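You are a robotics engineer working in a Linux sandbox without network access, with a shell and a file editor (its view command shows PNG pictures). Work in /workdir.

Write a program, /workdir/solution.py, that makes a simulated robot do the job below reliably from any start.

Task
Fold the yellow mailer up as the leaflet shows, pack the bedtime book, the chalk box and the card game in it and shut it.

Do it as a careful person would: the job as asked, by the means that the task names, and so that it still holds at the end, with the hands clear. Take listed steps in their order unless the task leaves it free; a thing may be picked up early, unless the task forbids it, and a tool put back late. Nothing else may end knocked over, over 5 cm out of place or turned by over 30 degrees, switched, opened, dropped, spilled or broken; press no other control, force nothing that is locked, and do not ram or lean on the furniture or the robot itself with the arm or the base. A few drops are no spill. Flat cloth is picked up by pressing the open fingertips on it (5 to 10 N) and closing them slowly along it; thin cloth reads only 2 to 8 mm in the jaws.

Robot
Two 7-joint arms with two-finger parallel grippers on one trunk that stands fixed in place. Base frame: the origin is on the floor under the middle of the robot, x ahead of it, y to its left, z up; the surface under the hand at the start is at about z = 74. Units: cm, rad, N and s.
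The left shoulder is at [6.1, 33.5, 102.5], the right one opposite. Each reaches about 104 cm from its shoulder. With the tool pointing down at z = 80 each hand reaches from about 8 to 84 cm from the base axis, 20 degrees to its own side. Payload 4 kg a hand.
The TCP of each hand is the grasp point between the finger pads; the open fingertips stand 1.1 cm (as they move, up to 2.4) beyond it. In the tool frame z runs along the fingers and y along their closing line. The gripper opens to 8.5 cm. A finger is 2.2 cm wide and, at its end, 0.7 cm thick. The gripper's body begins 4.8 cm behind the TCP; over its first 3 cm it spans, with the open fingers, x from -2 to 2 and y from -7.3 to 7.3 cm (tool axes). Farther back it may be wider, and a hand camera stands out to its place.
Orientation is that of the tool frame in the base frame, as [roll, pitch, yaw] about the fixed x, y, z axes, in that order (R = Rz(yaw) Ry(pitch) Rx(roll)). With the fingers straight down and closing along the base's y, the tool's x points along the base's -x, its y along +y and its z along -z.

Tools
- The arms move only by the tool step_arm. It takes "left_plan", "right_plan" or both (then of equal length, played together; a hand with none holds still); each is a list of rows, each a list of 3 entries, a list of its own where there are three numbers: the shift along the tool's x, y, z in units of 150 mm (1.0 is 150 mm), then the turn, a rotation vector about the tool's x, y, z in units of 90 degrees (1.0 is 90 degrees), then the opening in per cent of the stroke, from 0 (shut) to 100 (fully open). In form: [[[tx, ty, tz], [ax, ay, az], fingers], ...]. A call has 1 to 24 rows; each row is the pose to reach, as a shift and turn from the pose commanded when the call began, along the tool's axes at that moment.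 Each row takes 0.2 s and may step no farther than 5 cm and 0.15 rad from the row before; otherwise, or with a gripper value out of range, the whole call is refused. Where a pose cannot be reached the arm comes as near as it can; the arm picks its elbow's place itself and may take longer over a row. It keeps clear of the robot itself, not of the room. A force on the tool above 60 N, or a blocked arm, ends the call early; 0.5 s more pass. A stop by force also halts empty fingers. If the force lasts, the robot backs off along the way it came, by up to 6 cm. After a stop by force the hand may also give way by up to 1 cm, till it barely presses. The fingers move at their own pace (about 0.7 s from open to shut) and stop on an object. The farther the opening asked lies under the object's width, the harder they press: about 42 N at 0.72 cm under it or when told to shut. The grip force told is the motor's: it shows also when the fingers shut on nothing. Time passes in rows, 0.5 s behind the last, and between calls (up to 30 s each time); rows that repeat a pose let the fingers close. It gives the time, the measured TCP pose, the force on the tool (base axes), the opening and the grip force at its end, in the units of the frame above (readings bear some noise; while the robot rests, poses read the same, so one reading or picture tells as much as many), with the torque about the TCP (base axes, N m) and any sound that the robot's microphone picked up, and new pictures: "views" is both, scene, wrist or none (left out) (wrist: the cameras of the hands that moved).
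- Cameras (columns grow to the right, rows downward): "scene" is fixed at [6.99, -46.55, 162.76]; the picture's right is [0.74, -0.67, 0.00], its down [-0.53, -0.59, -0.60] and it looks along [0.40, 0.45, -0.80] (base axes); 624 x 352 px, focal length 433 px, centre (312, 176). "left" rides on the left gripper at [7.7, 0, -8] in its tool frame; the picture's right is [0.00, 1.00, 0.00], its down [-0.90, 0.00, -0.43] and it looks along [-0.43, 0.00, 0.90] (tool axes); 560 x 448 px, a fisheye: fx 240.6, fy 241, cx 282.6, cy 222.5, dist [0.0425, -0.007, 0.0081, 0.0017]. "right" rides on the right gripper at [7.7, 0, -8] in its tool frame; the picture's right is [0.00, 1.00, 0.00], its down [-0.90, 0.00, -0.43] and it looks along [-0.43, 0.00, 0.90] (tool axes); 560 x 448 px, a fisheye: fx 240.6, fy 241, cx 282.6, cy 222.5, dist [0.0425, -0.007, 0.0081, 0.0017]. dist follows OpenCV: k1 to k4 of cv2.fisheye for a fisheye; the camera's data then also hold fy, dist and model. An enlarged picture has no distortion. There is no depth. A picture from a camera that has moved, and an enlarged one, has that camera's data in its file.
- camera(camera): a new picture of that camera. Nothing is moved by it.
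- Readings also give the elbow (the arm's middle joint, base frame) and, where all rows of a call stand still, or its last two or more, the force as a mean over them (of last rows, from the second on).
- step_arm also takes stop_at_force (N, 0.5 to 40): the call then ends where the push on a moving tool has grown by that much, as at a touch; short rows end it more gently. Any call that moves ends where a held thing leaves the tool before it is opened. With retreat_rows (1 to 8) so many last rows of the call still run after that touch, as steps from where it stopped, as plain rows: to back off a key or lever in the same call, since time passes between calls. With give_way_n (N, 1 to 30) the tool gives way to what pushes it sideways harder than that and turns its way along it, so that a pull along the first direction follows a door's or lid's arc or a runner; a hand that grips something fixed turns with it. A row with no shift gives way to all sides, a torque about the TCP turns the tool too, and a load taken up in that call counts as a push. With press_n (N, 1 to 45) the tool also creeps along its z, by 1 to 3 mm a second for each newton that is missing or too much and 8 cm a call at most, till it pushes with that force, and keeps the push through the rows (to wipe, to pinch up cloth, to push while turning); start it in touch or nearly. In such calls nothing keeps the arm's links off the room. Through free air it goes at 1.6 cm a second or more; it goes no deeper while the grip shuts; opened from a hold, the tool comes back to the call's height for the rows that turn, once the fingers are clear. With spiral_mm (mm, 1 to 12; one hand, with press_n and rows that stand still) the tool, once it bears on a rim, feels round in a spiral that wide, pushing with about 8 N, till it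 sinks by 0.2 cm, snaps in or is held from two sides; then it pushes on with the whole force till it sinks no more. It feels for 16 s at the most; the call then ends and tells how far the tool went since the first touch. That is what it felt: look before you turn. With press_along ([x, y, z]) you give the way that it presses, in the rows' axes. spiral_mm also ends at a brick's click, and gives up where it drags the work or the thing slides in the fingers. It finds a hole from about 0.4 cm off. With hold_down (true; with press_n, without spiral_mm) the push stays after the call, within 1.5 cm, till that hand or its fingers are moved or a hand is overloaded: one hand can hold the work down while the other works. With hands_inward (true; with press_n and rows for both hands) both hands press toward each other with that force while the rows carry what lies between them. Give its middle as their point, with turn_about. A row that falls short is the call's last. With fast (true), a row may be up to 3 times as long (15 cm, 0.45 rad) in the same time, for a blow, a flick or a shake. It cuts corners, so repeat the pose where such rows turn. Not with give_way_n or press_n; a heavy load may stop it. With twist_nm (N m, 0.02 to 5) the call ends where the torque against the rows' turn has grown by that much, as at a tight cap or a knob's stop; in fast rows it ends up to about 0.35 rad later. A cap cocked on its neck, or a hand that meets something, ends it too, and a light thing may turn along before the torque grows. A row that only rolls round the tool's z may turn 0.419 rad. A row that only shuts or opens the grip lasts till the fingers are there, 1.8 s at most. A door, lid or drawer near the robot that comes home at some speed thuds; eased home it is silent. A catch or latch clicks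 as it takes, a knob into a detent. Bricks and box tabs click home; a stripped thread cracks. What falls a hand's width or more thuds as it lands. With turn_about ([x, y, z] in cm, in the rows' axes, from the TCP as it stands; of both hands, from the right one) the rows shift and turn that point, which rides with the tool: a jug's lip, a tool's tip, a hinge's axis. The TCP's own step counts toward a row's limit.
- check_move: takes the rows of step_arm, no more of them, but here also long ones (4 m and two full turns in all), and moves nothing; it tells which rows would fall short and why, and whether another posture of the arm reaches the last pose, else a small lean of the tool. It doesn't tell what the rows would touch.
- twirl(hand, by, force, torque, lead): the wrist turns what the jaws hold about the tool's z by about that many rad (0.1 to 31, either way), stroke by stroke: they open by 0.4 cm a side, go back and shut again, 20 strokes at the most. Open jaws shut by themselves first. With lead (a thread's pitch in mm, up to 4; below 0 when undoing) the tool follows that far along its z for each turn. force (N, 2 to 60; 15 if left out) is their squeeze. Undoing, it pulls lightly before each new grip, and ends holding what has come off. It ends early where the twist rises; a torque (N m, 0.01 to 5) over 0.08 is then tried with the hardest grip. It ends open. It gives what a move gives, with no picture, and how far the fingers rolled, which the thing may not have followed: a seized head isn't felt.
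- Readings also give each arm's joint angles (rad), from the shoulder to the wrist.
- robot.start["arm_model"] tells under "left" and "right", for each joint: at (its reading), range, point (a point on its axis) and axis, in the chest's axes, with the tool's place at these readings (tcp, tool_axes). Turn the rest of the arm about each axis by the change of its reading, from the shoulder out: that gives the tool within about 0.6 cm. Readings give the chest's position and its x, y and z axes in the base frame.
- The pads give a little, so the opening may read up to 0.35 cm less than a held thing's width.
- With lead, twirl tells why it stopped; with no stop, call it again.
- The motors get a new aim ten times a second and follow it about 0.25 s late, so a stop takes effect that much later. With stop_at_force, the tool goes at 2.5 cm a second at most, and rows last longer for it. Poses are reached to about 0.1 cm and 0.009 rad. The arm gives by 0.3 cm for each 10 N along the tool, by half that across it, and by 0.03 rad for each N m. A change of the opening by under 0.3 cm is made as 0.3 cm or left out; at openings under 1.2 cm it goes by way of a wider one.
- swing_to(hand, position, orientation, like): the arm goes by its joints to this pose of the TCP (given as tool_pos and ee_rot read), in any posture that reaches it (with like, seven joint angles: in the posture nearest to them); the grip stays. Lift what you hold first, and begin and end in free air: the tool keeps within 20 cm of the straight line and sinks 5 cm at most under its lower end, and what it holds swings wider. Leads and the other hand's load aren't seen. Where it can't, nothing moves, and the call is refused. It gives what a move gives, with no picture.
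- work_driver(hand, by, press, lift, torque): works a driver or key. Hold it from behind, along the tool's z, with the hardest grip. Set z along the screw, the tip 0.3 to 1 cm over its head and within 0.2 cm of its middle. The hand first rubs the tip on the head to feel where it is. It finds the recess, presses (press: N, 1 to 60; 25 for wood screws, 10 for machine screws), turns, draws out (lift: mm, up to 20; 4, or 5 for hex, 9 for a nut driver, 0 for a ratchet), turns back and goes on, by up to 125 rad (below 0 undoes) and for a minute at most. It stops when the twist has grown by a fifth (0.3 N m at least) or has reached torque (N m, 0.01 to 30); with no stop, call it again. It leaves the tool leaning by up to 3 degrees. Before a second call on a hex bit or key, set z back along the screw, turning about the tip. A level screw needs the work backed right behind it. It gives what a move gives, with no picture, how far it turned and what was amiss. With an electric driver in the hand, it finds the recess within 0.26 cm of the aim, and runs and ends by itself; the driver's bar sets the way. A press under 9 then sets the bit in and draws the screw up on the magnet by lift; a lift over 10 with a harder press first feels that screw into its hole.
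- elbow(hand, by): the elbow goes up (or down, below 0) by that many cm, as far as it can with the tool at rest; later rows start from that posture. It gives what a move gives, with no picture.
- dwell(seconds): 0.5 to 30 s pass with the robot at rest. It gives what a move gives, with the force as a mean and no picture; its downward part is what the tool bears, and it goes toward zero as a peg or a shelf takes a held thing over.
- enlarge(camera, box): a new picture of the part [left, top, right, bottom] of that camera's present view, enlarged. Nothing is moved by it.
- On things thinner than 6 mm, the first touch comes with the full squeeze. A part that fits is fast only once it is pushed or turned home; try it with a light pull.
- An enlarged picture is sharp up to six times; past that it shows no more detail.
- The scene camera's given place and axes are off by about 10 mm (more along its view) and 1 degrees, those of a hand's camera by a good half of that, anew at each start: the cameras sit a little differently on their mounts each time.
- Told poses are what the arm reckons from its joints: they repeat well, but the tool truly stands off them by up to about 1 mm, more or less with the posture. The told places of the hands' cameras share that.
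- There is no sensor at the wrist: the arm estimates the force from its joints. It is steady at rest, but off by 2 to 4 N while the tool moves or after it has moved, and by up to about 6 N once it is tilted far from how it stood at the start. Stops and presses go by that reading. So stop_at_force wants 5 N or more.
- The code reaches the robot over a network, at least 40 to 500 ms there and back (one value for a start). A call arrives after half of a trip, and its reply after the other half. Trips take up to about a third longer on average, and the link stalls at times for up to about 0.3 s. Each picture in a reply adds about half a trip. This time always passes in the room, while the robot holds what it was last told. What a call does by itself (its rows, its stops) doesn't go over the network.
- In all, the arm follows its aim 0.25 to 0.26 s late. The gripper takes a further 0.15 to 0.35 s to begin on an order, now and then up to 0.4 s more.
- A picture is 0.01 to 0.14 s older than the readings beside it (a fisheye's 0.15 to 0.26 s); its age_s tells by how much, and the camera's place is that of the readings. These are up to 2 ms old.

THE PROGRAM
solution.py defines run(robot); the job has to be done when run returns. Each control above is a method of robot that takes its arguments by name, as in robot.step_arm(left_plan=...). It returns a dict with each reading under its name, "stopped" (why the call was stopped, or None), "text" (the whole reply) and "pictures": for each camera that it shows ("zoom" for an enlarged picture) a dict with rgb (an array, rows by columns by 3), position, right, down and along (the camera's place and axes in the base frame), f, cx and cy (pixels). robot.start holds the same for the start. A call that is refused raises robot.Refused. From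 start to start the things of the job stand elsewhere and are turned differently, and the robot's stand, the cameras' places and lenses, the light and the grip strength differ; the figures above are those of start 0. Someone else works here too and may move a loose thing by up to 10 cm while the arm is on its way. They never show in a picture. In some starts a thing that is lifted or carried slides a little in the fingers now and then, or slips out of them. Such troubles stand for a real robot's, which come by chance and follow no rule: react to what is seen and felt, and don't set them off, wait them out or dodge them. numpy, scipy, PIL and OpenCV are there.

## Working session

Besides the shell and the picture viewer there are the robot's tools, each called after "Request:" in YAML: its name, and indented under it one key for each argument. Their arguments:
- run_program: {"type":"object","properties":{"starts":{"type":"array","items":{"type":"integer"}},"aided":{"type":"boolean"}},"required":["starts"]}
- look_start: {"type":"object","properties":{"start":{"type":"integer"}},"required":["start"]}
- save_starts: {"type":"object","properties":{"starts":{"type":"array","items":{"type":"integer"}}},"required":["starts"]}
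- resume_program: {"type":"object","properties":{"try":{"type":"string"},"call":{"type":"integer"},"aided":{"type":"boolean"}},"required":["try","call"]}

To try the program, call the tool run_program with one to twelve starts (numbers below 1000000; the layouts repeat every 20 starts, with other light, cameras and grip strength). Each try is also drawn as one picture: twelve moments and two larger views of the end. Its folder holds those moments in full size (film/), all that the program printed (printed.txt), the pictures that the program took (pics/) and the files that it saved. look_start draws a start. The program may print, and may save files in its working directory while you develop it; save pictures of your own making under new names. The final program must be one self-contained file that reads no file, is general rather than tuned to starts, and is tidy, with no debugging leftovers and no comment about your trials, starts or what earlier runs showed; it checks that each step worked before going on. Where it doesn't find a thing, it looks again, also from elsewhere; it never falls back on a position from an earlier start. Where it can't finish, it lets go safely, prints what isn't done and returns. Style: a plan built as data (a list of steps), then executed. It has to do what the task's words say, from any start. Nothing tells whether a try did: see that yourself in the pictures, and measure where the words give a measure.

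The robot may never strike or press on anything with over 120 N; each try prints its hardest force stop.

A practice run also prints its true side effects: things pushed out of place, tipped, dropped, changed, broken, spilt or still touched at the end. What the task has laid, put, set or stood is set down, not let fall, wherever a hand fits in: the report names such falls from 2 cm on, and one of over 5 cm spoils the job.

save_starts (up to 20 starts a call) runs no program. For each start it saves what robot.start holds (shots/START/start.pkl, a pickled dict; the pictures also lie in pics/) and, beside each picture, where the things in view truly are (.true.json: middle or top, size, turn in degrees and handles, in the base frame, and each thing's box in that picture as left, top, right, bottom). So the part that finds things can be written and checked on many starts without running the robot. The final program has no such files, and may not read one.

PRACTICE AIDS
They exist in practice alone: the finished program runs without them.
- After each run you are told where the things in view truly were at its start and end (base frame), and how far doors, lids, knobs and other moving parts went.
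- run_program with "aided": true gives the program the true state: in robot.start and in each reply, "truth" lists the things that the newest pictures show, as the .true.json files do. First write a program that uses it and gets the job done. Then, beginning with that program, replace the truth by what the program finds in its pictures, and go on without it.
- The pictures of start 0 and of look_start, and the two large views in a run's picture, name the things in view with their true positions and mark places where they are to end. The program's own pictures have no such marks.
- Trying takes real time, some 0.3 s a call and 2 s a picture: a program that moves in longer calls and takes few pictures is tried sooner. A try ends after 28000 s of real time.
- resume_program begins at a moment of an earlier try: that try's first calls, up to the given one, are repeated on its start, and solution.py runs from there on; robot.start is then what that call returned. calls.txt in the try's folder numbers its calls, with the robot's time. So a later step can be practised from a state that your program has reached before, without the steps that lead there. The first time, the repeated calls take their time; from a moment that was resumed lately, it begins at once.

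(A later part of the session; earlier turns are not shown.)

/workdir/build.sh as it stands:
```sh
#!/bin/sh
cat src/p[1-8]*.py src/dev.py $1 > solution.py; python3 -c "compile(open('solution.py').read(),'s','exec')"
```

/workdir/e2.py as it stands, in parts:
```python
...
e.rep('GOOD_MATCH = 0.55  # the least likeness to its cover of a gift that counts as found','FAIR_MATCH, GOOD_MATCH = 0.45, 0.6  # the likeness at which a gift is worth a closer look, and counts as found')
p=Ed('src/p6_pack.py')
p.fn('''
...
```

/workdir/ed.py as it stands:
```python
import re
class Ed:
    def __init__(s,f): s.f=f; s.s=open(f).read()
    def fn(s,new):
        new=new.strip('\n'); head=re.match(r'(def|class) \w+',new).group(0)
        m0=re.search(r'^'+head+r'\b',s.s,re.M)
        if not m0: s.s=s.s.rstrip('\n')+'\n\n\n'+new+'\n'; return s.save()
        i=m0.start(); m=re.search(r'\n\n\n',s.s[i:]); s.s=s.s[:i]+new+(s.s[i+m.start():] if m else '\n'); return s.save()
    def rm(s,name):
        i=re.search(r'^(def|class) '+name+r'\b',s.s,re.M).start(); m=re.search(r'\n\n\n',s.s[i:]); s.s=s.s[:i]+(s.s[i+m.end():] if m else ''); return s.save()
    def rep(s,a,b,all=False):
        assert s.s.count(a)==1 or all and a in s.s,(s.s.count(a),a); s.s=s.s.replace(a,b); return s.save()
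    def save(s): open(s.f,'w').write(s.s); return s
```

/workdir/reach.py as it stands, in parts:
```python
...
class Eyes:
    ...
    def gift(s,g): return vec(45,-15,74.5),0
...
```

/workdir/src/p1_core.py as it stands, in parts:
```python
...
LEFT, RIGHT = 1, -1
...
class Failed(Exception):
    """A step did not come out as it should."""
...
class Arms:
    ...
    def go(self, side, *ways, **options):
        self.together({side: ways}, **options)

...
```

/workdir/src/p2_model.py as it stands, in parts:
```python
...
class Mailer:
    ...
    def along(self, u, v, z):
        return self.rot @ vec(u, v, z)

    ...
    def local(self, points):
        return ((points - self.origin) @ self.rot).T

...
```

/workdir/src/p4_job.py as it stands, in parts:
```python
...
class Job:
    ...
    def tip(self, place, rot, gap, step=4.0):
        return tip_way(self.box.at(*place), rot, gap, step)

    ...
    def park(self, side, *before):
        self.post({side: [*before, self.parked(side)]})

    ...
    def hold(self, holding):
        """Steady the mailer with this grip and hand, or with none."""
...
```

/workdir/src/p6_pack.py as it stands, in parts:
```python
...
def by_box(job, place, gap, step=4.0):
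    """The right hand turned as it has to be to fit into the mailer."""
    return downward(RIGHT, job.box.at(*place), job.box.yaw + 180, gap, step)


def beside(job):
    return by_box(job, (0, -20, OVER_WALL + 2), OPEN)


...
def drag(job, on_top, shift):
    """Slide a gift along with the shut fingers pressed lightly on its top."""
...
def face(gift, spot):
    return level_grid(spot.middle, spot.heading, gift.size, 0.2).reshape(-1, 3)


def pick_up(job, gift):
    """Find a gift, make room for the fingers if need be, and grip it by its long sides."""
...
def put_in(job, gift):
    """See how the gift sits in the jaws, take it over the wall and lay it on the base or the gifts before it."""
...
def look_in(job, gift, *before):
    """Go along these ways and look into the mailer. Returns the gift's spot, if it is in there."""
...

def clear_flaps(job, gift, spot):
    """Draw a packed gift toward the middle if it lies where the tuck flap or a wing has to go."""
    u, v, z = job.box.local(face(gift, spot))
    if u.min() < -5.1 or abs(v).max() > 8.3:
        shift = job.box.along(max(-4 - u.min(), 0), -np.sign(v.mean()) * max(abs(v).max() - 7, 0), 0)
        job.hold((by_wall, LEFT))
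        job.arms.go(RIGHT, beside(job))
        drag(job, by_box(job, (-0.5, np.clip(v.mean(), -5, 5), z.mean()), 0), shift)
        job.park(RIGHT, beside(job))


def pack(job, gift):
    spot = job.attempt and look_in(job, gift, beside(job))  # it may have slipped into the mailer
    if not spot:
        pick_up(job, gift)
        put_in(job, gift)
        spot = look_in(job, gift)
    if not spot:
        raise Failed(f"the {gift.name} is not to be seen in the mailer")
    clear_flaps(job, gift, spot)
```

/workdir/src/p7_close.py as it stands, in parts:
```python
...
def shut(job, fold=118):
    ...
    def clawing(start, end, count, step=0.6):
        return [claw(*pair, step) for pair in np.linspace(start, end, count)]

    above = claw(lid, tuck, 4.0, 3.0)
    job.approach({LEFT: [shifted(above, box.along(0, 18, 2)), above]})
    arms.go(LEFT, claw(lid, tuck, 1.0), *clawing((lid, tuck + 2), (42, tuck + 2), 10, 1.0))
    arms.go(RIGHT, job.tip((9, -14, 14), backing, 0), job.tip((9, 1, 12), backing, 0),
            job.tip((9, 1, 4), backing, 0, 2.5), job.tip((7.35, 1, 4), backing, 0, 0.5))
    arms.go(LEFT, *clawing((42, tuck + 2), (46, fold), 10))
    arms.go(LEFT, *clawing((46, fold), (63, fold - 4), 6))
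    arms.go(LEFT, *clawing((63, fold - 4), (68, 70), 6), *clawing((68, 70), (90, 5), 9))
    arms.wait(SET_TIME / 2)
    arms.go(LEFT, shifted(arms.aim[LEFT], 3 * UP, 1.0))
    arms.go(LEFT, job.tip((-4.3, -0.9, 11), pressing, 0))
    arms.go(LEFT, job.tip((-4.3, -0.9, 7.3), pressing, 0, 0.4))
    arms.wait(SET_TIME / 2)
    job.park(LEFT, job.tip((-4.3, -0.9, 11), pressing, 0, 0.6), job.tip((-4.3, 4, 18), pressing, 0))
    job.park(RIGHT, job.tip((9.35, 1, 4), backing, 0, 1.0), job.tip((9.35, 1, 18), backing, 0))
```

```bash
cd /workdir && grep "drag\|clear_flaps\|DROP\|shut\|^pack\|^fold\|Not\|put_in:3\|stopped\|by_wall\|bear_down" runs/050_start3/log.txt | cut -c1-170 | head -70; grep -A2 "look_in:2" runs/050_start3/log.txt | grep GIFT
```

```text
[167] put_in:3 t396 R[ 1 -1  2] g5.6 e127 (47.5 20.6 0.0 0 t0)  bedt[48.0, 14.6, 85.0] y90 t0  
pack the bedtime book: DROP at -5.9
[179] by_wall:3 t421 L[ 0 -2  1] g0.0 e134 (47.5 20.6 0.0 0 t0)   
[181] by_wall:4 t423 L[1 0 1] g0.0 e132 (47.5 20.6 0.0 0 t0)   
[182] bear_down:4 t424 L[0 0 8] g0.0 e132 (47.5 20.6 0.0 0 t0)   
[183] bear_down:4 t426 L[-1  0 16] g0.0 e132 (47.5 20.6 0.0 0 t0)   
[184] bear_down:4 t427 L[-2  0 18] g0.0 e132 (47.5 20.6 0.0 0 t0)   
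[186] clear_flaps:6 t431 R[2 1 0] g8.5 e135 (47.5 20.6 0.0 0 t0)   
[187] drag:3 t433 R[3 1 3] g0.0 e126 (47.5 20.6 0.0 0 t0)   
[188] drag:4 t437 R[2 2 3] g0.0 e124 (47.5 20.6 0.0 0 t0)  !["stopped in row 19 (right hand): the force on the tool changed by as much as was asked; the commanded pose no
[189] bear_down:4 t438 R[ 0 -1  8] g0.0 e124 (47.5 20.6 0.0 0 t0)   
[190] bear_down:4 t439 R[ 0 -1  8] g0.0 e124 (47.5 20.6 0.0 0 t0)   
[191] bear_down:4 t440 R[ 0 -1 10] g0.0 e124 (47.5 20.6 0.0 0 t0)   
[192] drag:6 t442 R[ 2 -3  6] g0.0 e122 (47.5 20.6 0.0 0 t0)  bedt[48.2, 16.2, 75.1] y89 t0  
[193] drag:7 t443 R[2 1 0] g0.0 e127 (47.5 20.6 0.0 0 t0)   
[194] clear_flaps:8 t448 R[3 0 1] g8.5 e141 (47.5 20.6 0.0 0 t0)   
[232] put_in:3 t518 R[1 2 0] g5.6 e129 (47.3 20.7 0.0 1 t0)  card[48.2, 12.3, 84.8] y1 t0  
pack the card game: DROP at -8.5
[244] by_wall:3 t543 L[ 2 -1 -1] g0.0 e134 (47.3 20.7 0.0 1 t0)   
[246] by_wall:4 t546 L[2 0 3] g0.0 e133 (47.3 20.7 0.0 1 t0)   
[247] bear_down:4 t547 L[ 1 -1 11] g0.0 e133 (47.3 20.7 0.0 1 t0)   
[248] bear_down:4 t548 L[ 0 -1 16] g0.0 e133 (47.3 20.7 0.0 1 t0)   
[249] bear_down:4 t549 L[ 0 -1 19] g0.0 e133 (47.3 20.7 0.0 1 t0)   
[251] clear_flaps:6 t553 R[ 0  1 -1] g8.5 e134 (47.3 20.7 0.0 1 t0)   
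[252] drag:3 t555 R[3 0 1] g0.0 e127 (47.3 20.7 0.0 1 t0)   
[253] drag:4 t561 R[0 1 5] g0.0 e124 (47.3 20.7 0.0 1 t0)   
[254] bear_down:4 t562 R[1 1 8] g0.0 e124 (47.3 20.7 0.0 1 t0)   
[255] bear_down:4 t562 R[1 1 8] g0.0 e124 (47.3 20.7 0.0 1 t0)   
[256] bear_down:4 t563 R[0 0 9] g0.0 e124 (47.3 20.7 0.0 1 t0)   
[257] drag:6 t565 R[2 1 0] g0.0 e121 (47.3 20.7 0.0 1 t0) l=-1 bedt[48.4, 15.6, 75.1] y90 t0 chal[48.0, 21.2, 75.1] y2 t0 card[48.2, 14.8, 76.7] y1 t180  
[258] drag:7 t567 R[3 2 0] g0.0 e124 (47.3 20.7 0.0 1 t0)   
[259] clear_flaps:8 t572 R[ 2 -2  0] g8.5 e141 (47.3 20.7 0.0 1 t0)   
STEP 18 shut the lid
[312] shut:21 t694 L[1 1 0] g7.1 e133 (47.3 20.7 0.0 0 t0)   
[314] shut:22 t700 L[ 2 -4  4] g7.0 e134 (46.9 20.7 0.0 1 t0) t=85 l=36 b=91 bedt[48.0, 15.6, 75.1] y90 t0 card[47.9, 14.7, 76.7] y1 t180  
[315] shut:23 t705 R[ 1 -2  2] g0.0 e114 (46.9 20.7 0.0 1 t0)  chal[47.6, 21.2, 75.1] y2 t0  
[316] shut:25 t708 L[ 1 -1  3] g5.0 e135 (47.4 20.8 0.0 1 t0) t=114 l=43 bedt[48.6, 15.6, 75.1] y90 t0 chal[48.2, 21.3, 75.1] y2 t0 card[48.4, 14.8, 76.7] y1 t180  
[317] shut:26 t711 L[3 0 2] g5.1 e130 (47.4 20.8 0.0 1 t0) l=60  
[318] shut:27 t714 L[ 3 -3 51] g8.7 e133 (47.2 20.8 0.0 1 t0) t=104 l=68  
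[319] shut:28 t718 L[ 4 -2 47] g8.7 e133 R[ 2 -1  1] g0.0 e114 (47.2 20.8 0.0 1 t0) rw=99  
[320] shut:29 t719 L[ 1 -1  0] g8.5 e134 (46.6 20.7 0.0 2 t0) l=65 rw=96 bedt[47.9, 15.6, 75.1] y92 t0 chal[47.4, 21.2, 75.1] y3 t0 card[47.8, 15.0, 76.7] y2 t180  
[321] shut:30 t721 L[-2  0  7] g5.2 e134 (46.0 20.4 0.0 4 t0) t=100 l=61 bedt[47.4, 15.3, 75.1] y93 t0 chal[46.8, 20.9, 75.1] y4 t0 card[47.3, 14.7, 76.7] y3 t180  
[322] shut:31 t723 L[-2  0 11] g4.3 e134 (46.8 20.4 0.0 3 t0) t=95 l=67 bedt[48.2, 15.3, 75.1] y92 t0 chal[47.6, 20.9, 75.1] y4 t0 card[48.1, 14.7, 76.7] y3 t180 !['stops
shut the lid: stopped in row 9 (left hand): the force on the tool passed its limit at 74 N (the readings are from after the stop); the commanded pose is now the measured 
[330] shut:21 t737 L[1 0 0] g7.1 e135 (46.8 20.6 0.0 2 t0)  !['stops so far: 1, the hardest at 74 N'] 
[332] shut:22 t741 L[ 1 -1  0] g7.1 e134 (46.8 20.6 0.0 2 t0)  !['stops so far: 1, the hardest at 74 N'] 
[333] shut:23 t746 R[ 2 -2  1] g0.0 e114 (46.7 20.6 0.0 2 t0)  !['stops so far: 1, the hardest at 74 N'] 
[334] shut:25 t749 L[ 0 -2  1] g4.7 e135 (46.8 20.6 0.0 2 t0) t=114 l=47 !['stops so far: 1, the hardest at 74 N'] 
[335] shut:26 t752 L[ 1 -1  1] g5.1 e131 (46.7 20.6 0.0 2 t0) t=109 l=62 !['stops so far: 1, the hardest at 74 N'] 
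[336] shut:27 t756 L[ 5 -3 53] g8.7 e134 (46.7 20.6 0.0 3 t0) t=104 l=68 !['stops so far: 1, the hardest at 74 N'] 
[337] shut:28 t760 L[ 5 -3 52] g8.7 e134 R[2 0 2] g0.0 e114 (46.6 20.6 0.0 3 t0) rw=100 bedt[48.1, 15.6, 75.1] y92 t0 card[48.1, 15.2, 76.6] y2 t179 !['stops so far: 1, t
[338] shut:29 t761 L[ 2 -2  0] g8.5 e134 (46.0 20.6 0.0 3 t0) l=65 rw=96 bedt[47.5, 15.6, 75.1] y93 t0 chal[46.9, 21.1, 75.1] y4 t0 card[47.5, 15.3, 76.7] y3 t180 !['stop
[339] shut:30 t762 L[-1 -1  6] g4.5 e135 (45.4 20.4 0.1 5 t0) t=98 l=63 bedt[47.1, 15.4, 75.1] y95 t0 chal[46.3, 20.8, 75.1] y6 t0 card[47.0, 15.1, 76.7] y4 t180 !['stops
[340] shut:31 t765 L[-6  3 32] g2.3 e133 (46.6 20.3 0.0 4 t0) l=87 t=36 rw=89 bedt[48.3, 16.2, 75.1] y93 t0 chal[47.5, 21.4, 75.1] y3 t0 card[48.6, 12.6, 77.1] y4 t91 !['
[341] shut:32 t769 L[-6  3 31] g2.2 e133 R[1 0 1] g0.0 e114 (46.6 20.3 0.0 4 t0) t=32 !['stops so far: 1, the hardest at 74 N'] 
[342] shut:33 t771 L[ 2 -3 -1] g0.0 e134 (46.7 20.2 0.0 4 t0) l=76 t=55 !['stops so far: 1, the hardest at 74 N', 'stopped in row 7 (left hand): the held thing left the t
[343] shut:33 t772 R[2 0 0] g0.0 e114 (46.7 20.2 0.0 4 t0)  !['stops so far: 1, the hardest at 74 N'] 
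[344] shut:33 t775 L[ 1 -2 -1] g8.5 e132 (46.7 20.2 0.0 4 t0) l=54 !['stops so far: 1, the hardest at 74 N'] 
[345] shut:34 t779 R[0 0 1] g8.5 e136 (46.7 20.2 0.0 4 t0)  !['stops so far: 1, the hardest at 74 N'] 
shut the lid: the fold stands at 55 degrees
[351] shut:21 t786 L[ 1 -1 -1] g7.8 e135 (46.7 20.2 0.0 4 t0)  !['stops so far: 1, the hardest at 74 N'] 
[353] shut:22 t789 L[ 2 -1 -1] g7.8 e134 (46.7 20.2 0.0 4 t0)  !['stops so far: 1, the hardest at 74 N'] 
[354] shut:23 t795 R[2 0 4] g0.0 e114 (46.7 20.2 0.0 4 t0)  !['stops so far: 1, the hardest at 74 N'] 
[355] shut:25 t798 L[-6 -2  4] g4.8 e135 (46.9 20.2 0.1 4 t0) b=88 t=99 l=60 bedt[48.7, 16.1, 75.1] y94 t0 chal[47.9, 21.3, 75.1] y3 t0 card[49.0, 12.5, 77.1] y5 t91 !['s
[356] shut:26 t800 L[-7 -3  5] g4.8 e132 (47.1 20.2 0.0 4 t0) t=88 l=75 !['stops so far: 1, the hardest at 74 N'] 
[357] shut:27 t804 L[ 1 -1  9] g8.6 e133 (46.6 20.2 0.0 4 t0) b=91 t=57 l=86 bedt[48.4, 16.1, 75.1] y94 t0 chal[47.6, 21.4, 75.1] y3 t0 !['stops so far: 1, the hardest at
[358] shut:28 t808 L[ 1 -1  8] g8.6 e133 R[0 0 2] g0.0 e114 (46.6 20.2 0.0 4 t0)  card[48.7, 12.6, 77.1] y4 t91 !['stops so far: 1, the hardest at 74 N'] 
[359] shut:29 t809 L[ 1 -2  0] g8.4 e135 (46.6 20.2 0.0 4 t0) l=67 !['stops so far: 1, the hardest at 74 N'] 
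[360] shut:30 t811 L[ 2 -1  1] g0.0 e135 (46.7 20.1 0.0 5 t0) t=69 l=75 !['stops so far: 1, the hardest at 74 N'] 
[361] shut:31 t814 L[-2  1 32] g0.0 e133 (46.7 20.1 0.0 5 t0) l=87 t=30 !['stops so far: 1, the hardest at 74 N'] 
GIFT bedt 0.73 [47.9 14.5 75.8] 179 err [-0.1  0.  -0.1]
GIFT bedt 0.49 [47.8 14.7 76.1] 0 err [-0.2  0.2  0.2]
GIFT chal 0.60 [47.6 21.3 77.3] 2 err [-0.2  0.3  0.5]
GIFT card 0.72 [48.2 10.1 75.6] 181 err [ 1.1 -2.7 -3.8]
GIFT card 0.49 [47.  12.7 79.3] 4 err [-0.1 -0.1 -0.1]
```

```bash
cd /workdir && for r in runs/04[23]_*; do echo $r $(grep "shut:2[25678]\|shut:3[12]" $r/log.txt | sed 's/.*shut:\([0-9]*\) t[0-9]* L\(\[[^]]*\]\).*/\2/' | tr -s ' ' | tr '\n' ' '); done; grep "shut:" runs/043_start0/log.txt | cut -c1-150
```

```text
runs/042_start16 [1 0 4] [ 0 -1 2] [3 1 5] [2 1 4] [2 1 4] [-2 1 12] [-1 1 12]
runs/042_start17 [ 1 -1 5] [-1 -1 3] [-2 -1 3] [ 3 -1 5] [ 1 -2 5] [-2 0 12] [-2 0 12]
runs/042_start18 [2 0 4] [-3 0 4] [-2 0 4] [1 1 4] [2 1 4] [-1 2 13] [-1 2 13]
runs/042_start19
runs/042_start2
runs/042_start5 [5 2 4] [-1 1 5] [2 2 5] [2 2 4] [2 2 3] [ 1 2 16] [ 1 2 16]
runs/042_start7 [1 1 3] [0 2 1] [316] shut:25 t762 R[-1 0 1] g0.0 e115 (47.5 20.6 0.0 0 t0) [0 3 2] [0 2 1] [-2 3 3] [-1 3 3] [-3 3 11] [-3 3 12]
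runs/042_start9 [-1 2 0] [ 0 -2 -1] [-1 0 1] [ 2 -1 1] [ 2 -1 1] [-1 0 13] [-1 0 13]
runs/043_start0 [3 1 4] [-1 0 3] [2 1 4] [2 2 5] [1 2 3] [ 0 2 13] [ 0 2 14]
runs/043_start1 [0 1 1] [-1 0 2] [0 0 1] [2 3 1] [2 3 1] [ 0 2 13] [ 0 2 13]
runs/043_start19 [ 1 -1 3] [1 0 5] [1 0 6] [-1 1 6] [-1 1 5] [-2 -1 14] [-2 -1 14]
runs/043_start2 [3 0 5] [-1 0 3] [ 0 -2 4] [0 0 5] [1 0 5] [ 0 2 14] [ 0 2 14]
runs/043_start3 [ 1 -3 3] [-2 -2 3] [ 3 -2 2] [ 3 -2 4] [ 3 -2 4] [ 0 0 15] [ 0 0 15]
runs/043_start4 [ 0 -1 3] [ 0 -1 2] [0 0 4] [1 1 2] [1 1 2] [-2 1 10] [-2 1 11]
runs/043_start6 [4 1 4] [0 1 1] [0 1 4] [3 2 4] [3 1 4] [ 2 3 16] [ 2 3 16]
runs/043_start8 [ 3 -1 2] [-1 -2 3] [2 0 1] [ 3 -2 3] [ 2 -1 3] [-2 1 13] [-1 1 14]
[270] shut:21 t573 L[0 2 1] g7.0 e134 (47.3 20.8 0.0 -1 t0)   
[272] shut:22 t578 L[3 1 4] g7.0 e135 (47.3 20.8 0.0 0 t0) t=78 l=38 b=91  
[273] shut:23 t584 R[1 0 0] g0.0 e115 (47.2 20.8 0.0 0 t0)   
[274] shut:25 t586 L[-1  0  3] g4.9 e136 (47.4 20.8 0.0 0 t0) t=114 l=42  
[275] shut:26 t590 L[2 1 4] g4.8 e129 (47.4 20.8 0.0 -1 t0) l=60  
[276] shut:27 t593 L[2 2 5] g8.5 e134 (47.2 20.7 0.0 0 t0) t=91 l=87  
[277] shut:28 t597 L[1 2 3] g8.5 e134 R[0 0 0] g0.0 e115 (47.2 20.7 0.0 0 t0)   
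[278] shut:29 t598 L[1 2 0] g8.5 e136 (47.2 20.7 0.0 0 t0)   
[279] shut:30 t600 L[0 1 0] g0.0 e136 (47.2 20.7 0.0 0 t0)   
[280] shut:31 t602 L[ 0  2 13] g0.0 e134 (47.2 20.7 0.0 0 t0) l=91 t=88  
[281] shut:32 t606 L[ 0  2 14] g0.0 e134 R[0 0 0] g0.0 e115 (47.2 20.7 0.0 0 t0)   
[282] shut:33 t610 L[1 1 1] g8.5 e134 (47.2 20.7 0.0 0 t0)   
[283] shut:34 t614 R[1 0 1] g8.5 e138 (47.2 20.7 0.0 0 t0)   
```

```bash
cd /workdir
cat > e1.py <<'E'
from ed import Ed
e=Ed('src/p6_pack.py')
e.fn('''
def clear_flaps(job, gift, spot):
    """Draw a packed gift toward the middle for as long as it lies where the tuck flap or a wing has to go."""
    for _ in range(4):
        if not spot:
            raise Failed(f"the {gift.name} is not to be seen in the mailer")
        u, v, z = job.box.local(face(gift, spot))
        if u.min() > -5.1 and abs(v).max() < 8.2:
            return
        job.hold((by_wall, LEFT))
        job.arms.go(RIGHT, beside(job))
        drag(job, by_box(job, (-0.5, np.clip(v.mean(), -5, 0), z.mean()), 0),
             job.box.along(max(-4 - u.min(), 0), -np.sign(v.mean()) * max(abs(v).max() - 7, 0), 0))
        job.park(RIGHT, beside(job))
        job.hold(None)
        spot = look_in(job, gift, beside(job))
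''')
e.fn('''
def pack(job, gift):
    spot = job.attempt and look_in(job, gift, beside(job))  # it may have slipped into the mailer
    if not spot:
        pick_up(job, gift)
        put_in(job, gift)
        spot = look_in(job, gift)
    clear_flaps(job, gift, spot)
''')
e=Ed('src/p7_close.py')
e.rep('''*clawing((68, 70), (90, 5), 9))''','''*clawing((68, 70), (90, 5), 9), stop_at_force=25)''')
e.rep('''job.tip((-4.3, -0.9, 7.3), pressing, 0, 0.4))''','''job.tip((-4.3, -0.9, 7.3), pressing, 0, 0.4), stop_at_force=30)''')
E
python3 e1.py; ./build.sh; cat sm
```

```text
#!/bin/sh
# sm run-prefix : troubles only
for d in runs/$1*/; do echo "== $d $(grep -E '^\[' $d/log.txt | tail -1 | cut -d' ' -f1,3)"; grep -E "^[a-zA-Z]|!\[" $d/log.txt | grep -vE "^(LOOK|STEP|FLAP|GIFT|SYNC)|heard: click(, click)?'\]|(square|raise_front|raise_back).*left hand\): the held thing left|lay_down.*as much as was asked|!\['stops so far[^']*'\]" | sed -E 's/^(\[[0-9]+\] [a-z_]+:[0-9]+).*!\[/\1 [/; s/; the commanded pose.*//' | cut -c1-${2:-170}; done
```

Request:
run_program:
  starts: [10,11,12,14,15,17,8]
  aided: true

```text
start 10: the program ran to its end; ended at 643 s after 288 calls; force stops 0; side effects: none; picture: runs/051_start10/film.png
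truly, at the start (base frame, cm): yellow mailer middle [43.7, 7.1, 74.1], turned -98.0 degrees; bedtime book middle [68.4, -28.9, 75.3], turned -156.0 degrees; yellow mailer inside top [44.1, 7.0, 74.3], turned -98.0 degrees; chalk box middle [60.3, -32.4, 75.3], turned 114.0 degrees; card game middle [52.2, -35.9, 75.3], turned 114.0 degrees; yellow mailer back wall middle [53.5, 5.7, 74.1], turned to -0.0 degrees (shut 90.0, open 0.0); yellow mailer right outer wall middle [41.9, -6.3, 74.1], turned to 0.0 degrees (shut 90.0, open 0.0); yellow mailer front wall middle [34.1, 8.4, 74.1], turned to 0.0 degrees (shut 90.0, open 0.0); yellow mailer right back ear middle [51.6, -6.4, 74.1], turned to 0.0 degrees (shut 90.0, open 0.0); yellow mailer left outer wall middle [45.6, 20.4, 74.1], turned to 0.0 degrees (shut 90.0, open 0.0); yellow mailer left back ear middle [55.0, 17.9, 74.1], turned to 0.0 degrees (shut 90.0, open 0.0); yellow mailer right front ear middle [32.5, -3.7, 74.1], turned to -0.0 degrees (shut 90.0, open 0.0); yellow mailer right wall top middle [41.3, -10.2, 74.1], turned to 0.0 degrees (shut 90.0, open 0.0); yellow mailer lid middle [63.0, 4.4, 74.1], turned to 0.0 degrees (shut 90.0, open 0.0); yellow mailer left front ear middle [35.9, 20.6, 74.1], turned to -0.0 degrees (shut 90.0, open 0.0); yellow mailer left wall top middle [46.1, 24.4, 74.1], turned to 0.0 degrees (shut 90.0, open 0.0)
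truly, at the end (base frame, cm): yellow mailer right wall top middle [47.2, 10.9, 81.5], turned to 87.6 degrees (shut 90.0, open 0.0); yellow mailer left wall top middle [47.5, 29.9, 81.4], turned to 93.4 degrees (shut 90.0, open 0.0); yellow mailer right outer wall middle [47.2, 10.6, 77.8], turned to 89.6 degrees (shut 90.0, open 0.0); yellow mailer left outer wall middle [47.5, 30.3, 77.8], turned to 89.6 degrees (shut 90.0, open 0.0); yellow mailer right lid wing middle [47.4, 12.0, 78.5], turned to 96.9 degrees (shut 90.0, open 0.0); yellow mailer left lid wing middle [47.6, 28.8, 78.5], turned to 96.5 degrees (shut 90.0, open 0.0); yellow mailer right inner wall middle [47.2, 11.3, 77.9], turned to 91.8 degrees (shut 90.0, open 0.0); yellow mailer left inner wall middle [47.5, 29.6, 77.8], turned to 86.1 degrees (shut 90.0, open 0.0); yellow mailer lid middle [47.4, 20.4, 81.2], turned to 91.2 degrees (shut 90.0, open 0.0); yellow mailer front wall middle [41.2, 20.5, 77.8], turned to 89.3 degrees (shut 90.0, open 0.0); yellow mailer back wall middle [53.5, 20.3, 77.8], turned to 91.0 degrees (shut 90.0, open 0.0); gift tray middle [60.3, -32.4, 74.5], turned 114.0 degrees
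truly, parts that move: yellow mailer back wall turns from 90 (shut) to 0 (open) degrees: -0 at the start, -0 to 91.1 on the way, 91 at the end; yellow mailer right outer wall turns from 90 (shut) to 0 (open) degrees: 0 at the start, 0 to 90.4 on the way, 89.6 at the end; yellow mailer front wall turns from 90 (shut) to 0 (open) degrees: 0 at the start, 0 to 157.3 on the way, 89.3 at the end; yellow mailer right back ear turns from 90 (shut) to 0 (open) degrees: 0 at the start, -53.5 to 147.1 on the way, 89.6 at the end; yellow mailer left outer wall turns from 90 (shut) to 0 (open) degrees: 0 at the start, -9.4 to 90.3 on the way, 89.6 at the end; yellow mailer left back ear turns from 90 (shut) to 0 (open) degrees: 0 at the start, -43.6 to 146.9 on the way, 89.6 at the end; yellow mailer right front ear turns from 90 (shut) to 0 (open) degrees: -0 at the start, -65.4 to 154.9 on the way, 89.6 at the end; yellow mailer right wall top turns from 90 (shut) to 0 (open) degrees: 0 at the start, 0 to 99.6 on the way, 87.6 at the end

start 11: the program ran to its end; ended at 714 s after 288 calls; force stops 0; side effects: none; picture: runs/051_start11/film.png
truly, at the start (base frame, cm): yellow mailer middle [51.1, 26.1, 74.1], turned -133.0 degrees; bedtime book middle [65.0, -14.9, 75.3], turned 169.0 degrees; yellow mailer inside top [51.4, 25.9, 74.3], turned -133.0 degrees; chalk box middle [56.4, -13.2, 75.3], turned 79.0 degrees; card game middle [47.8, -11.5, 75.3], turned 79.0 degrees; yellow mailer left outer wall middle [60.3, 36.1, 74.1], turned to 0.0 degrees (shut 90.0, open 0.0); gift tray middle [56.4, -13.2, 74.5], turned 79.0 degrees; yellow mailer left front ear middle [52.3, 41.7, 74.1], turned to -0.0 degrees (shut 90.0, open 0.0); yellow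 mailer front wall middle [43.9, 32.8, 74.1], turned to 0.0 degrees (shut 90.0, open 0.0); yellow mailer left wall top middle [63.0, 39.0, 74.1], turned to 0.0 degrees (shut 90.0, open 0.0); yellow mailer left back ear middle [66.5, 28.6, 74.1], turned to 0.0 degrees (shut 90.0, open 0.0); yellow mailer back wall middle [58.3, 19.5, 74.1], turned to -0.0 degrees (shut 90.0, open 0.0); yellow mailer left inner wall middle [65.7, 41.9, 74.1], turned to 0.0 degrees (shut 90.0, open 0.0); yellow mailer right lid wing middle [57.6, 4.5, 74.1], turned to 0.0 degrees (shut 90.0, open 0.0); yellow mailer right outer wall middle [41.9, 16.2, 74.1], turned to 0.0 degrees (shut 90.0, open 0.0); yellow mailer right front ear middle [35.7, 23.7, 74.1], turned to -0.0 degrees (shut 90.0, open 0.0)
truly, at the end (base frame, cm): yellow mailer left wall top middle [47.2, 29.9, 81.5], turned to 90.0 degrees (shut 90.0, open 0.0); yellow mailer right wall top middle [47.3, 10.8, 81.5], turned to 83.1 degrees (shut 90.0, open 0.0); yellow mailer left outer wall middle [47.2, 30.2, 77.8], turned to 89.6 degrees (shut 90.0, open 0.0); yellow mailer right outer wall middle [47.3, 10.5, 77.8], turned to 89.7 degrees (shut 90.0, open 0.0); yellow mailer left lid wing middle [47.4, 28.7, 78.5], turned to 97.4 degrees (shut 90.0, open 0.0); yellow mailer right lid wing middle [47.4, 11.9, 78.5], turned to 95.1 degrees (shut 90.0, open 0.0); yellow mailer left inner wall middle [47.2, 29.5, 77.9], turned to 89.4 degrees (shut 90.0, open 0.0); yellow mailer right inner wall middle [47.3, 11.2, 77.9], turned to 96.3 degrees (shut 90.0, open 0.0); gift tray middle [56.4, -13.2, 74.5], turned 79.0 degrees; yellow mailer lid middle [47.3, 20.4, 81.2], turned to 91.2 degrees (shut 90.0, open 0.0);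 yellow mailer front wall middle [41.1, 20.3, 77.8], turned to 89.3 degrees (shut 90.0, open 0.0); yellow mailer back wall middle [53.3, 20.4, 77.8], turned to 91.0 degrees (shut 90.0, open 0.0)
truly, parts that move: yellow mailer left outer wall turns from 90 (shut) to 0 (open) degrees: 0 at the start, -4.9 to 90.3 on the way, 89.6 at the end; yellow mailer left front ear turns from 90 (shut) to 0 (open) degrees: -0 at the start, -58.2 to 154 on the way, 89.5 at the end; yellow mailer front wall turns from 90 (shut) to 0 (open) degrees: 0 at the start, 0 to 155 on the way, 89.3 at the end; yellow mailer left wall top turns from 90 (shut) to 0 (open) degrees: 0 at the start, -0.6 to 99.6 on the way, 90 at the end; yellow mailer left back ear turns from 90 (shut) to 0 (open) degrees: 0 at the start, -42.6 to 146.6 on the way, 89.6 at the end; yellow mailer back wall turns from 90 (shut) to 0 (open) degrees: -0 at the start, -0.3 to 91.1 on the way, 91 at the end; yellow mailer left inner wall turns from 90 (shut) to 0 (open) degrees: 0 at the start, 0 to 108.4 on the way, 89.4 at the end; yellow mailer right lid wing turns from 90 (shut) to 0 (open) degrees: 0 at the start, -27.5 to 161.2 on the way, 95.1 at the end

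start 12: the program ran to its end; ended at 728 s after 308 calls; force stops 0; side effects: none; picture: runs/051_start12/film.png
truly, at the start (base frame, cm): yellow mailer middle [48.2, 20.2, 74.1], turned -104.0 degrees; bedtime book middle [42.8, -20.3, 75.3], turned 19.0 degrees; yellow mailer inside top [48.6, 20.1, 74.3], turned -104.0 degrees; chalk box middle [51.1, -17.3, 75.3], turned -71.0 degrees; card game middle [59.4, -14.4, 75.3], turned -71.0 degrees; yellow mailer left outer wall middle [51.6, 33.3, 74.1], turned to 0.0 degrees (shut 90.0, open 0.0); yellow mailer left wall top middle [52.6, 37.1, 74.1], turned to 0.0 degrees (shut 90.0, open 0.0); yellow mailer left back ear middle [60.7, 29.7, 74.1], turned to 0.0 degrees (shut 90.0, open 0.0); yellow mailer left inner wall middle [53.6, 40.9, 74.1], turned to 0.0 degrees (shut 90.0, open 0.0); gift tray middle [51.1, -17.3, 74.5], turned -71.0 degrees; yellow mailer left front ear middle [41.9, 34.5, 74.1], turned to -0.0 degrees (shut 90.0, open 0.0); yellow mailer back wall middle [57.7, 17.8, 74.1], turned to -0.0 degrees (shut 90.0, open 0.0); yellow mailer left lid wing middle [69.9, 26.4, 74.1], turned to 0.0 degrees (shut 90.0, open 0.0); yellow mailer front wall middle [38.8, 22.7, 74.1], turned to 0.0 degrees (shut 90.0, open 0.0); yellow mailer lid middle [67.1, 15.4, 74.1], turned to -0.0 degrees (shut 90.0, open 0.0); yellow mailer right back ear middle [54.5, 5.9, 74.1], turned to 0.0 degrees (shut 90.0, open 0.0)
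truly, at the end (base frame, cm): yellow mailer right wall top middle [47.1, 11.0, 81.5], turned to 87.1 degrees (shut 90.0, open 0.0); yellow mailer left wall top middle [47.0, 30.0, 81.4], turned to 90.4 degrees (shut 90.0, open 0.0); yellow mailer right outer wall middle [47.1, 10.7, 77.8], turned to 89.6 degrees (shut 90.0, open 0.0); yellow mailer left outer wall middle [47.0, 30.4, 77.8], turned to 89.6 degrees (shut 90.0, open 0.0); yellow mailer right lid wing middle [47.2, 12.1, 78.5], turned to 95.9 degrees (shut 90.0, open 0.0); yellow mailer left lid wing middle [47.1, 29.0, 78.5], turned to 95.6 degrees (shut 90.0, open 0.0); yellow mailer right inner wall middle [47.1, 11.4, 77.9], turned to 92.3 degrees (shut 90.0, open 0.0); yellow mailer left inner wall middle [47.0, 29.7, 77.8], turned to 89.0 degrees (shut 90.0, open 0.0); gift tray middle [51.1, -17.3, 74.5], turned -71.0 degrees; yellow mailer lid middle [47.1, 20.5, 81.2], turned to 91.2 degrees (shut 90.0, open 0.0); yellow mailer front wall middle [40.9, 20.5, 77.8], turned to 89.3 degrees (shut 90.0, open 0.0); yellow mailer back wall middle [53.1, 20.6, 77.8], turned to 91.0 degrees (shut 90.0, open 0.0)
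truly, parts that move: yellow mailer left outer wall turns from 90 (shut) to 0 (open) degrees: 0 at the start, -6.3 to 90.3 on the way, 89.6 at the end; yellow mailer left wall top turns from 90 (shut) to 0 (open) degrees: 0 at the start, -0.6 to 99.5 on the way, 90.4 at the end; yellow mailer left back ear turns from 90 (shut) to 0 (open) degrees: 0 at the start, -40.5 to 143.7 on the way, 89.6 at the end; yellow mailer left inner wall turns from 90 (shut) to 0 (open) degrees: 0 at the start, 0 to 107.7 on the way, 89 at the end; yellow mailer left front ear turns from 90 (shut) to 0 (open) degrees: -0 at the start, -59.6 to 154.4 on the way, 89.5 at the end; yellow mailer back wall turns from 90 (shut) to 0 (open) degrees: -0 at the start, -0.1 to 91.1 on the way, 91 at the end; yellow mailer left lid wing turns from 90 (shut) to 0 (open) degrees: 0 at the start, 0 to 160.7 on the way, 95.6 at the end; yellow mailer front wall turns from 90 (shut) to 0 (open) degrees: 0 at the start, 0 to 155.5 on the way, 89.3 at the end

start 14: the program ran to its end; ended at 691 s after 290 calls; force stops 0; side effects: none; picture: runs/051_start14/film.png
truly, at the start (base frame, cm): yellow mailer middle [43.1, 13.9, 74.1], turned -139.0 degrees; bedtime book middle [38.7, -23.2, 75.3], turned -6.0 degrees; yellow mailer inside top [43.3, 13.6, 74.3], turned -139.0 degrees; chalk box middle [47.5, -24.2, 75.3], turned -96.0 degrees; card game middle [56.2, -25.2, 75.3], turned -96.0 degrees; yellow mailer left outer wall middle [53.3, 22.7, 74.1], turned to 0.0 degrees (shut 90.0, open 0.0); gift tray middle [47.5, -24.2, 74.5], turned -96.0 degrees; yellow mailer left wall top middle [56.3, 25.4, 74.1], turned to 0.0 degrees (shut 90.0, open 0.0); yellow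 mailer left back ear middle [58.7, 14.6, 74.1], turned to 0.0 degrees (shut 90.0, open 0.0); yellow mailer left front ear middle [46.0, 29.2, 74.1], turned to -0.0 degrees (shut 90.0, open 0.0); yellow mailer left inner wall middle [59.3, 27.9, 74.1], turned to 0.0 degrees (shut 90.0, open 0.0); yellow mailer back wall middle [49.5, 6.5, 74.1], turned to -0.0 degrees (shut 90.0, open 0.0); yellow mailer front wall middle [36.7, 21.3, 74.1], turned to 0.0 degrees (shut 90.0, open 0.0); yellow mailer left lid wing middle [64.4, 6.7, 74.1], turned to 0.0 degrees (shut 90.0, open 0.0); yellow mailer right lid wing middle [47.1, -8.3, 74.1], turned to 0.0 degrees (shut 90.0, open 0.0); yellow mailer lid middle [55.8, -0.8, 74.1], turned to 0.0 degrees (shut 90.0, open 0.0)
truly, at the end (base frame, cm): yellow mailer right wall top middle [47.2, 10.9, 81.4], turned to 90.5 degrees (shut 90.0, open 0.0); yellow mailer left wall top middle [47.3, 29.9, 81.5], turned to 85.4 degrees (shut 90.0, open 0.0); yellow mailer right outer wall middle [47.2, 10.6, 77.8], turned to 89.6 degrees (shut 90.0, open 0.0); yellow mailer left outer wall middle [47.3, 30.3, 77.8], turned to 89.6 degrees (shut 90.0, open 0.0); yellow mailer right lid wing middle [47.4, 12.1, 78.5], turned to 97.0 degrees (shut 90.0, open 0.0); yellow mailer left lid wing middle [47.4, 28.9, 78.5], turned to 94.9 degrees (shut 90.0, open 0.0); yellow mailer right inner wall middle [47.2, 11.3, 77.8], turned to 88.9 degrees (shut 90.0, open 0.0); yellow mailer left inner wall middle [47.3, 29.6, 77.9], turned to 94.1 degrees (shut 90.0, open 0.0); yellow mailer lid middle [47.3, 20.4, 81.2], turned to 91.2 degrees (shut 90.0, open 0.0); yellow mailer front wall middle [41.1, 20.4, 77.8], turned to 89.3 degrees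 (shut 90.0, open 0.0); yellow mailer tuck flap middle [41.4, 20.4, 77.7], turned to 88.5 degrees (shut 90.0, open 0.0); gift tray middle [47.5, -24.2, 74.5], turned -96.0 degrees; yellow mailer back wall middle [53.3, 20.4, 77.8], turned to 91.0 degrees (shut 90.0, open 0.0)
truly, parts that move: yellow mailer left outer wall turns from 90 (shut) to 0 (open) degrees: 0 at the start, -14.7 to 90.3 on the way, 89.6 at the end; yellow mailer left wall top turns from 90 (shut) to 0 (open) degrees: 0 at the start, -0.5 to 99.6 on the way, 85.4 at the end; yellow mailer left back ear turns from 90 (shut) to 0 (open) degrees: 0 at the start, -40.6 to 144.4 on the way, 89.6 at the end; yellow mailer left front ear turns from 90 (shut) to 0 (open) degrees: -0 at the start, -65.2 to 154.8 on the way, 89.6 at the end; yellow mailer left inner wall turns from 90 (shut) to 0 (open) degrees: 0 at the start, 0 to 109.6 on the way, 94.1 at the end; yellow mailer back wall turns from 90 (shut) to 0 (open) degrees: -0 at the start, -0.1 to 91.1 on the way, 91 at the end; yellow mailer front wall turns from 90 (shut) to 0 (open) degrees: 0 at the start, 0 to 157.2 on the way, 89.3 at the end; yellow mailer left lid wing turns from 90 (shut) to 0 (open) degrees: 0 at the start, 0 to 160.4 on the way, 94.9 at the end

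start 15: the program ran to its end; ended at 629 s after 288 calls; force stops 0; side effects: none; picture: runs/051_start15/film.png
truly, at the start (base frame, cm): yellow mailer middle [39.4, 11.7, 74.1], turned -80.0 degrees; bedtime book middle [57.4, -15.2, 75.3], turned -134.0 degrees; yellow mailer inside top [39.8, 11.8, 74.3], turned -80.0 degrees; chalk box middle [51.3, -21.5, 75.3], turned 136.0 degrees; card game middle [45.2, -27.9, 75.3], turned 136.0 degrees; gift tray middle [51.3, -21.5, 74.5], turned 136.0 degrees; yellow mailer back wall middle [49.1, 13.5, 74.1], turned to -0.0 degrees (shut 90.0, open 0.0); yellow mailer lid middle [58.5, 15.2, 74.1], turned to -0.0 degrees (shut 90.0, open 0.0); yellow mailer right back ear middle [51.1, 1.4, 74.1], turned to 0.0 degrees (shut 90.0, open 0.0); yellow mailer right lid wing middle [60.6, 4.0, 74.1], turned to 0.0 degrees (shut 90.0, open 0.0); yellow mailer right inner wall middle [43.3, -9.3, 74.1], turned to 0.0 degrees (shut 90.0, open 0.0); yellow mailer left back ear middle [46.7, 25.5, 74.1], turned to 0.0 degrees (shut 90.0, open 0.0); yellow mailer left lid wing middle [56.5, 26.5, 74.1], turned to 0.0 degrees (shut 90.0, open 0.0); yellow mailer tuck flap middle [67.7, 16.9, 74.1], turned to -0.0 degrees (shut 90.0, open 0.0); yellow mailer right wall top middle [42.6, -5.5, 74.1], turned to 0.0 degrees (shut 90.0, open 0.0); yellow mailer right outer wall middle [41.9, -1.5, 74.1], turned to 0.0 degrees (shut 90.0, open 0.0)
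truly, at the end (base frame, cm): yellow mailer right wall top middle [47.2, 10.8, 81.5], turned to 89.9 degrees (shut 90.0, open 0.0); yellow mailer left wall top middle [47.3, 29.9, 81.5], turned to 88.8 degrees (shut 90.0, open 0.0); yellow mailer right outer wall middle [47.2, 10.5, 77.8], turned to 89.6 degrees (shut 90.0, open 0.0); yellow mailer right lid wing middle [47.4, 11.9, 78.5], turned to 95.2 degrees (shut 90.0, open 0.0); yellow mailer left outer wall middle [47.3, 30.2, 77.8], turned to 89.6 degrees (shut 90.0, open 0.0); yellow mailer right inner wall middle [47.2, 11.2, 77.9], turned to 89.5 degrees (shut 90.0, open 0.0); yellow mailer left lid wing middle [47.4, 28.8, 78.5], turned to 95.8 degrees (shut 90.0, open 0.0); yellow mailer left inner wall middle [47.3, 29.5, 77.9], turned to 90.6 degrees (shut 90.0, open 0.0); yellow mailer lid middle [47.3, 20.3, 81.2], turned to 91.2 degrees (shut 90.0, open 0.0); gift tray middle [51.3, -21.6, 74.5], turned 136.0 degrees; yellow mailer front wall middle [41.0, 20.3, 77.8], turned to 89.3 degrees (shut 90.0, open 0.0); yellow mailer back wall middle [53.3, 20.3, 77.8], turned to 91.0 degrees (shut 90.0, open 0.0)
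truly, parts that move: yellow mailer back wall turns from 90 (shut) to 0 (open) degrees: -0 at the start, -0.2 to 91.1 on the way, 91 at the end; yellow mailer lid turns from 90 (shut) to 0 (open) degrees: -0 at the start, -14 to 91.2 on the way, 91.2 at the end; yellow mailer right back ear turns from 90 (shut) to 0 (open) degrees: 0 at the start, -52.6 to 146.5 on the way, 89.6 at the end; yellow mailer right lid wing turns from 90 (shut) to 0 (open) degrees: 0 at the start, -27.9 to 164.2 on the way, 95.2 at the end; yellow mailer right inner wall turns from 90 (shut) to 0 (open) degrees: 0 at the start, 0 to 108.4 on the way, 89.5 at the end; yellow mailer left back ear turns from 90 (shut) to 0 (open) degrees: 0 at the start, -44.8 to 144.8 on the way, 89.6 at the end; yellow mailer left lid wing turns from 90 (shut) to 0 (open) degrees: 0 at the start, 0 to 160.9 on the way, 95.8 at the end; yellow mailer tuck flap turns from 90 (shut) to 0 (open) degrees: -0 at the start, -0 to 127 on the way, 88.4 at the end

start 17: the program ran to its end; ended at 697 s after 292 calls; force stops 0; side effects: none; picture: runs/051_start17/film.png
truly, at the start (base frame, cm): yellow mailer middle [42.2, 24.0, 74.1], turned -28.0 degrees; bedtime book middle [31.2, -19.7, 75.3], turned 12.0 degrees; yellow mailer inside top [42.4, 24.3, 74.3], turned -28.0 degrees; chalk box middle [39.8, -17.9, 75.3], turned -78.0 degrees; card game middle [48.4, -16.1, 75.3], turned -78.0 degrees; gift tray middle [39.8, -17.9, 74.5], turned -78.0 degrees; yellow mailer right outer wall middle [54.1, 17.7, 74.1], turned to 0.0 degrees (shut 90.0, open 0.0); yellow mailer right back ear middle [57.5, 26.8, 74.1], turned to 0.0 degrees (shut 90.0, open 0.0); yellow mailer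 back wall middle [46.8, 32.7, 74.1], turned to -0.0 degrees (shut 90.0, open 0.0); yellow mailer right wall top middle [57.6, 15.8, 74.1], turned to 0.0 degrees (shut 90.0, open 0.0); yellow mailer right front ear middle [48.5, 9.7, 74.1], turned to -0.0 degrees (shut 90.0, open 0.0); yellow mailer front wall middle [37.6, 15.4, 74.1], turned to 0.0 degrees (shut 90.0, open 0.0); yellow mailer right inner wall middle [61.1, 14.0, 74.1], turned to 0.0 degrees (shut 90.0, open 0.0); yellow mailer right lid wing middle [61.4, 35.8, 74.1], turned to 0.0 degrees (shut 90.0, open 0.0); yellow mailer lid middle [51.3, 41.2, 74.1], turned to 0.0 degrees (shut 90.0, open 0.0); yellow mailer left back ear middle [35.9, 38.3, 74.1], turned to 0.0 degrees (shut 90.0, open 0.0)
truly, at the end (base frame, cm): yellow mailer right wall top middle [46.9, 10.8, 81.5], turned to 87.8 degrees (shut 90.0, open 0.0); yellow mailer left wall top middle [46.6, 29.8, 81.5], turned to 88.4 degrees (shut 90.0, open 0.0); yellow mailer right outer wall middle [46.9, 10.5, 77.8], turned to 89.6 degrees (shut 90.0, open 0.0); yellow mailer right lid wing middle [47.0, 11.9, 78.5], turned to 96.9 degrees (shut 90.0, open 0.0); yellow mailer left outer wall middle [46.6, 30.2, 77.8], turned to 89.6 degrees (shut 90.0, open 0.0); yellow mailer right inner wall middle [46.9, 11.2, 77.9], turned to 91.7 degrees (shut 90.0, open 0.0); yellow mailer left lid wing middle [46.8, 28.8, 78.5], turned to 95.4 degrees (shut 90.0, open 0.0); yellow mailer left inner wall middle [46.6, 29.5, 77.9], turned to 91.0 degrees (shut 90.0, open 0.0); yellow mailer lid middle [46.8, 20.3, 81.2], turned to 91.2 degrees (shut 90.0, open 0.0); gift tray middle [39.8, -17.9, 74.5], turned -78.0 degrees; yellow mailer front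 wall middle [40.6, 20.2, 77.8], turned to 89.3 degrees (shut 90.0, open 0.0); yellow mailer back wall middle [52.9, 20.4, 77.8], turned to 91.0 degrees (shut 90.0, open 0.0)
truly, parts that move: yellow mailer right outer wall turns from 90 (shut) to 0 (open) degrees: 0 at the start, 0 to 90.4 on the way, 89.6 at the end; yellow mailer right back ear turns from 90 (shut) to 0 (open) degrees: 0 at the start, -51.3 to 146.3 on the way, 89.6 at the end; yellow mailer back wall turns from 90 (shut) to 0 (open) degrees: -0 at the start, -0 to 91.1 on the way, 91 at the end; yellow mailer right wall top turns from 90 (shut) to 0 (open) degrees: 0 at the start, 0 to 99.4 on the way, 87.8 at the end; yellow mailer right front ear turns from 90 (shut) to 0 (open) degrees: -0 at the start, -65.6 to 154.4 on the way, 89.6 at the end; yellow mailer front wall turns from 90 (shut) to 0 (open) degrees: 0 at the start, 0 to 157.3 on the way, 89.3 at the end; yellow mailer right inner wall turns from 90 (shut) to 0 (open) degrees: 0 at the start, 0 to 109.5 on the way, 91.7 at the end; yellow mailer right lid wing turns from 90 (shut) to 0 (open) degrees: 0 at the start, -28.1 to 162.7 on the way, 96.9 at the end

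start 8: the program ran to its end; ended at 609 s after 288 calls; force stops 0; side effects: none; picture: runs/051_start8/film.png
truly, at the start (base frame, cm): yellow mailer middle [51.0, 13.5, 74.1], turned -113.0 degrees; bedtime book middle [46.2, -20.2, 75.3], turned -45.0 degrees; yellow mailer inside top [51.3, 13.3, 74.3], turned -113.0 degrees; chalk box middle [52.5, -26.4, 75.3], turned -135.0 degrees; card game middle [58.7, -32.6, 75.3], turned -135.0 degrees; gift tray middle [52.5, -26.4, 74.5], turned -135.0 degrees; yellow mailer right inner wall middle [42.8, -6.3, 74.1], turned to 0.0 degrees (shut 90.0, open 0.0); yellow mailer front wall middle [41.9, 17.2, 74.1], turned to 0.0 degrees (shut 90.0, open 0.0); yellow mailer right wall top middle [44.3, -2.7, 74.1], turned to 0.0 degrees (shut 90.0, open 0.0); yellow mailer right front ear middle [37.3, 5.9, 74.1], turned to -0.0 degrees (shut 90.0, open 0.0); yellow mailer right outer wall middle [45.8, 1.0, 74.1], turned to 0.0 degrees (shut 90.0, open 0.0); yellow mailer right back ear middle [55.2, -1.5, 74.1], turned to 0.0 degrees (shut 90.0, open 0.0); yellow mailer left front ear middle [46.7, 28.5, 74.1], turned to -0.0 degrees (shut 90.0, open 0.0); yellow mailer right lid wing middle [64.5, -4.5, 74.1], turned to 0.0 degrees (shut 90.0, open 0.0); yellow mailer back wall middle [60.0, 9.7, 74.1], turned to -0.0 degrees (shut 90.0, open 0.0); yellow mailer left outer wall middle [56.1, 26.0, 74.1], turned to 0.0 degrees (shut 90.0, open 0.0)
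truly, at the end (base frame, cm): yellow mailer right wall top middle [47.3, 10.9, 81.5], turned to 87.5 degrees (shut 90.0, open 0.0); yellow mailer left wall top middle [47.2, 30.0, 81.5], turned to 89.6 degrees (shut 90.0, open 0.0); yellow mailer right outer wall middle [47.3, 10.6, 77.8], turned to 89.6 degrees (shut 90.0, open 0.0); yellow mailer left outer wall middle [47.2, 30.3, 77.8], turned to 89.6 degrees (shut 90.0, open 0.0); yellow mailer right lid wing middle [47.5, 12.1, 78.5], turned to 97.2 degrees (shut 90.0, open 0.0); yellow mailer left lid wing middle [47.4, 28.9, 78.5], turned to 95.7 degrees (shut 90.0, open 0.0); yellow mailer right inner wall middle [47.3, 11.3, 77.9], turned to 91.9 degrees (shut 90.0, open 0.0); yellow mailer left inner wall middle [47.2, 29.6, 77.9], turned to 89.8 degrees (shut 90.0, open 0.0); yellow mailer lid middle [47.3, 20.5, 81.2], turned to 91.2 degrees (shut 90.0, open 0.0); yellow mailer front wall middle [41.1, 20.4, 77.8], turned to 89.3 degrees (shut 90.0, open 0.0); yellow mailer back wall middle [53.4, 20.5, 77.8], turned to 91.0 degrees (shut 90.0, open 0.0); gift tray middle [52.5, -26.4, 74.5], turned -135.0 degrees
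truly, parts that move: yellow mailer right inner wall turns from 90 (shut) to 0 (open) degrees: 0 at the start, 0 to 110.5 on the way, 91.9 at the end; yellow mailer front wall turns from 90 (shut) to 0 (open) degrees: 0 at the start, 0 to 156 on the way, 89.3 at the end; yellow mailer right wall top turns from 90 (shut) to 0 (open) degrees: 0 at the start, 0 to 99.5 on the way, 87.5 at the end; yellow mailer right front ear turns from 90 (shut) to 0 (open) degrees: -0 at the start, -61.3 to 154.5 on the way, 89.6 at the end; yellow mailer right outer wall turns from 90 (shut) to 0 (open) degrees: 0 at the start, 0 to 90.4 on the way, 89.6 at the end; yellow mailer right back ear turns from 90 (shut) to 0 (open) degrees: 0 at the start, -52.1 to 145.9 on the way, 89.6 at the end; yellow mailer left front ear turns from 90 (shut) to 0 (open) degrees: -0 at the start, -61.3 to 154.7 on the way, 89.5 at the end; yellow mailer right lid wing turns from 90 (shut) to 0 (open) degrees: 0 at the start, -27.5 to 163.2 on the way, 97.2 at the end
```

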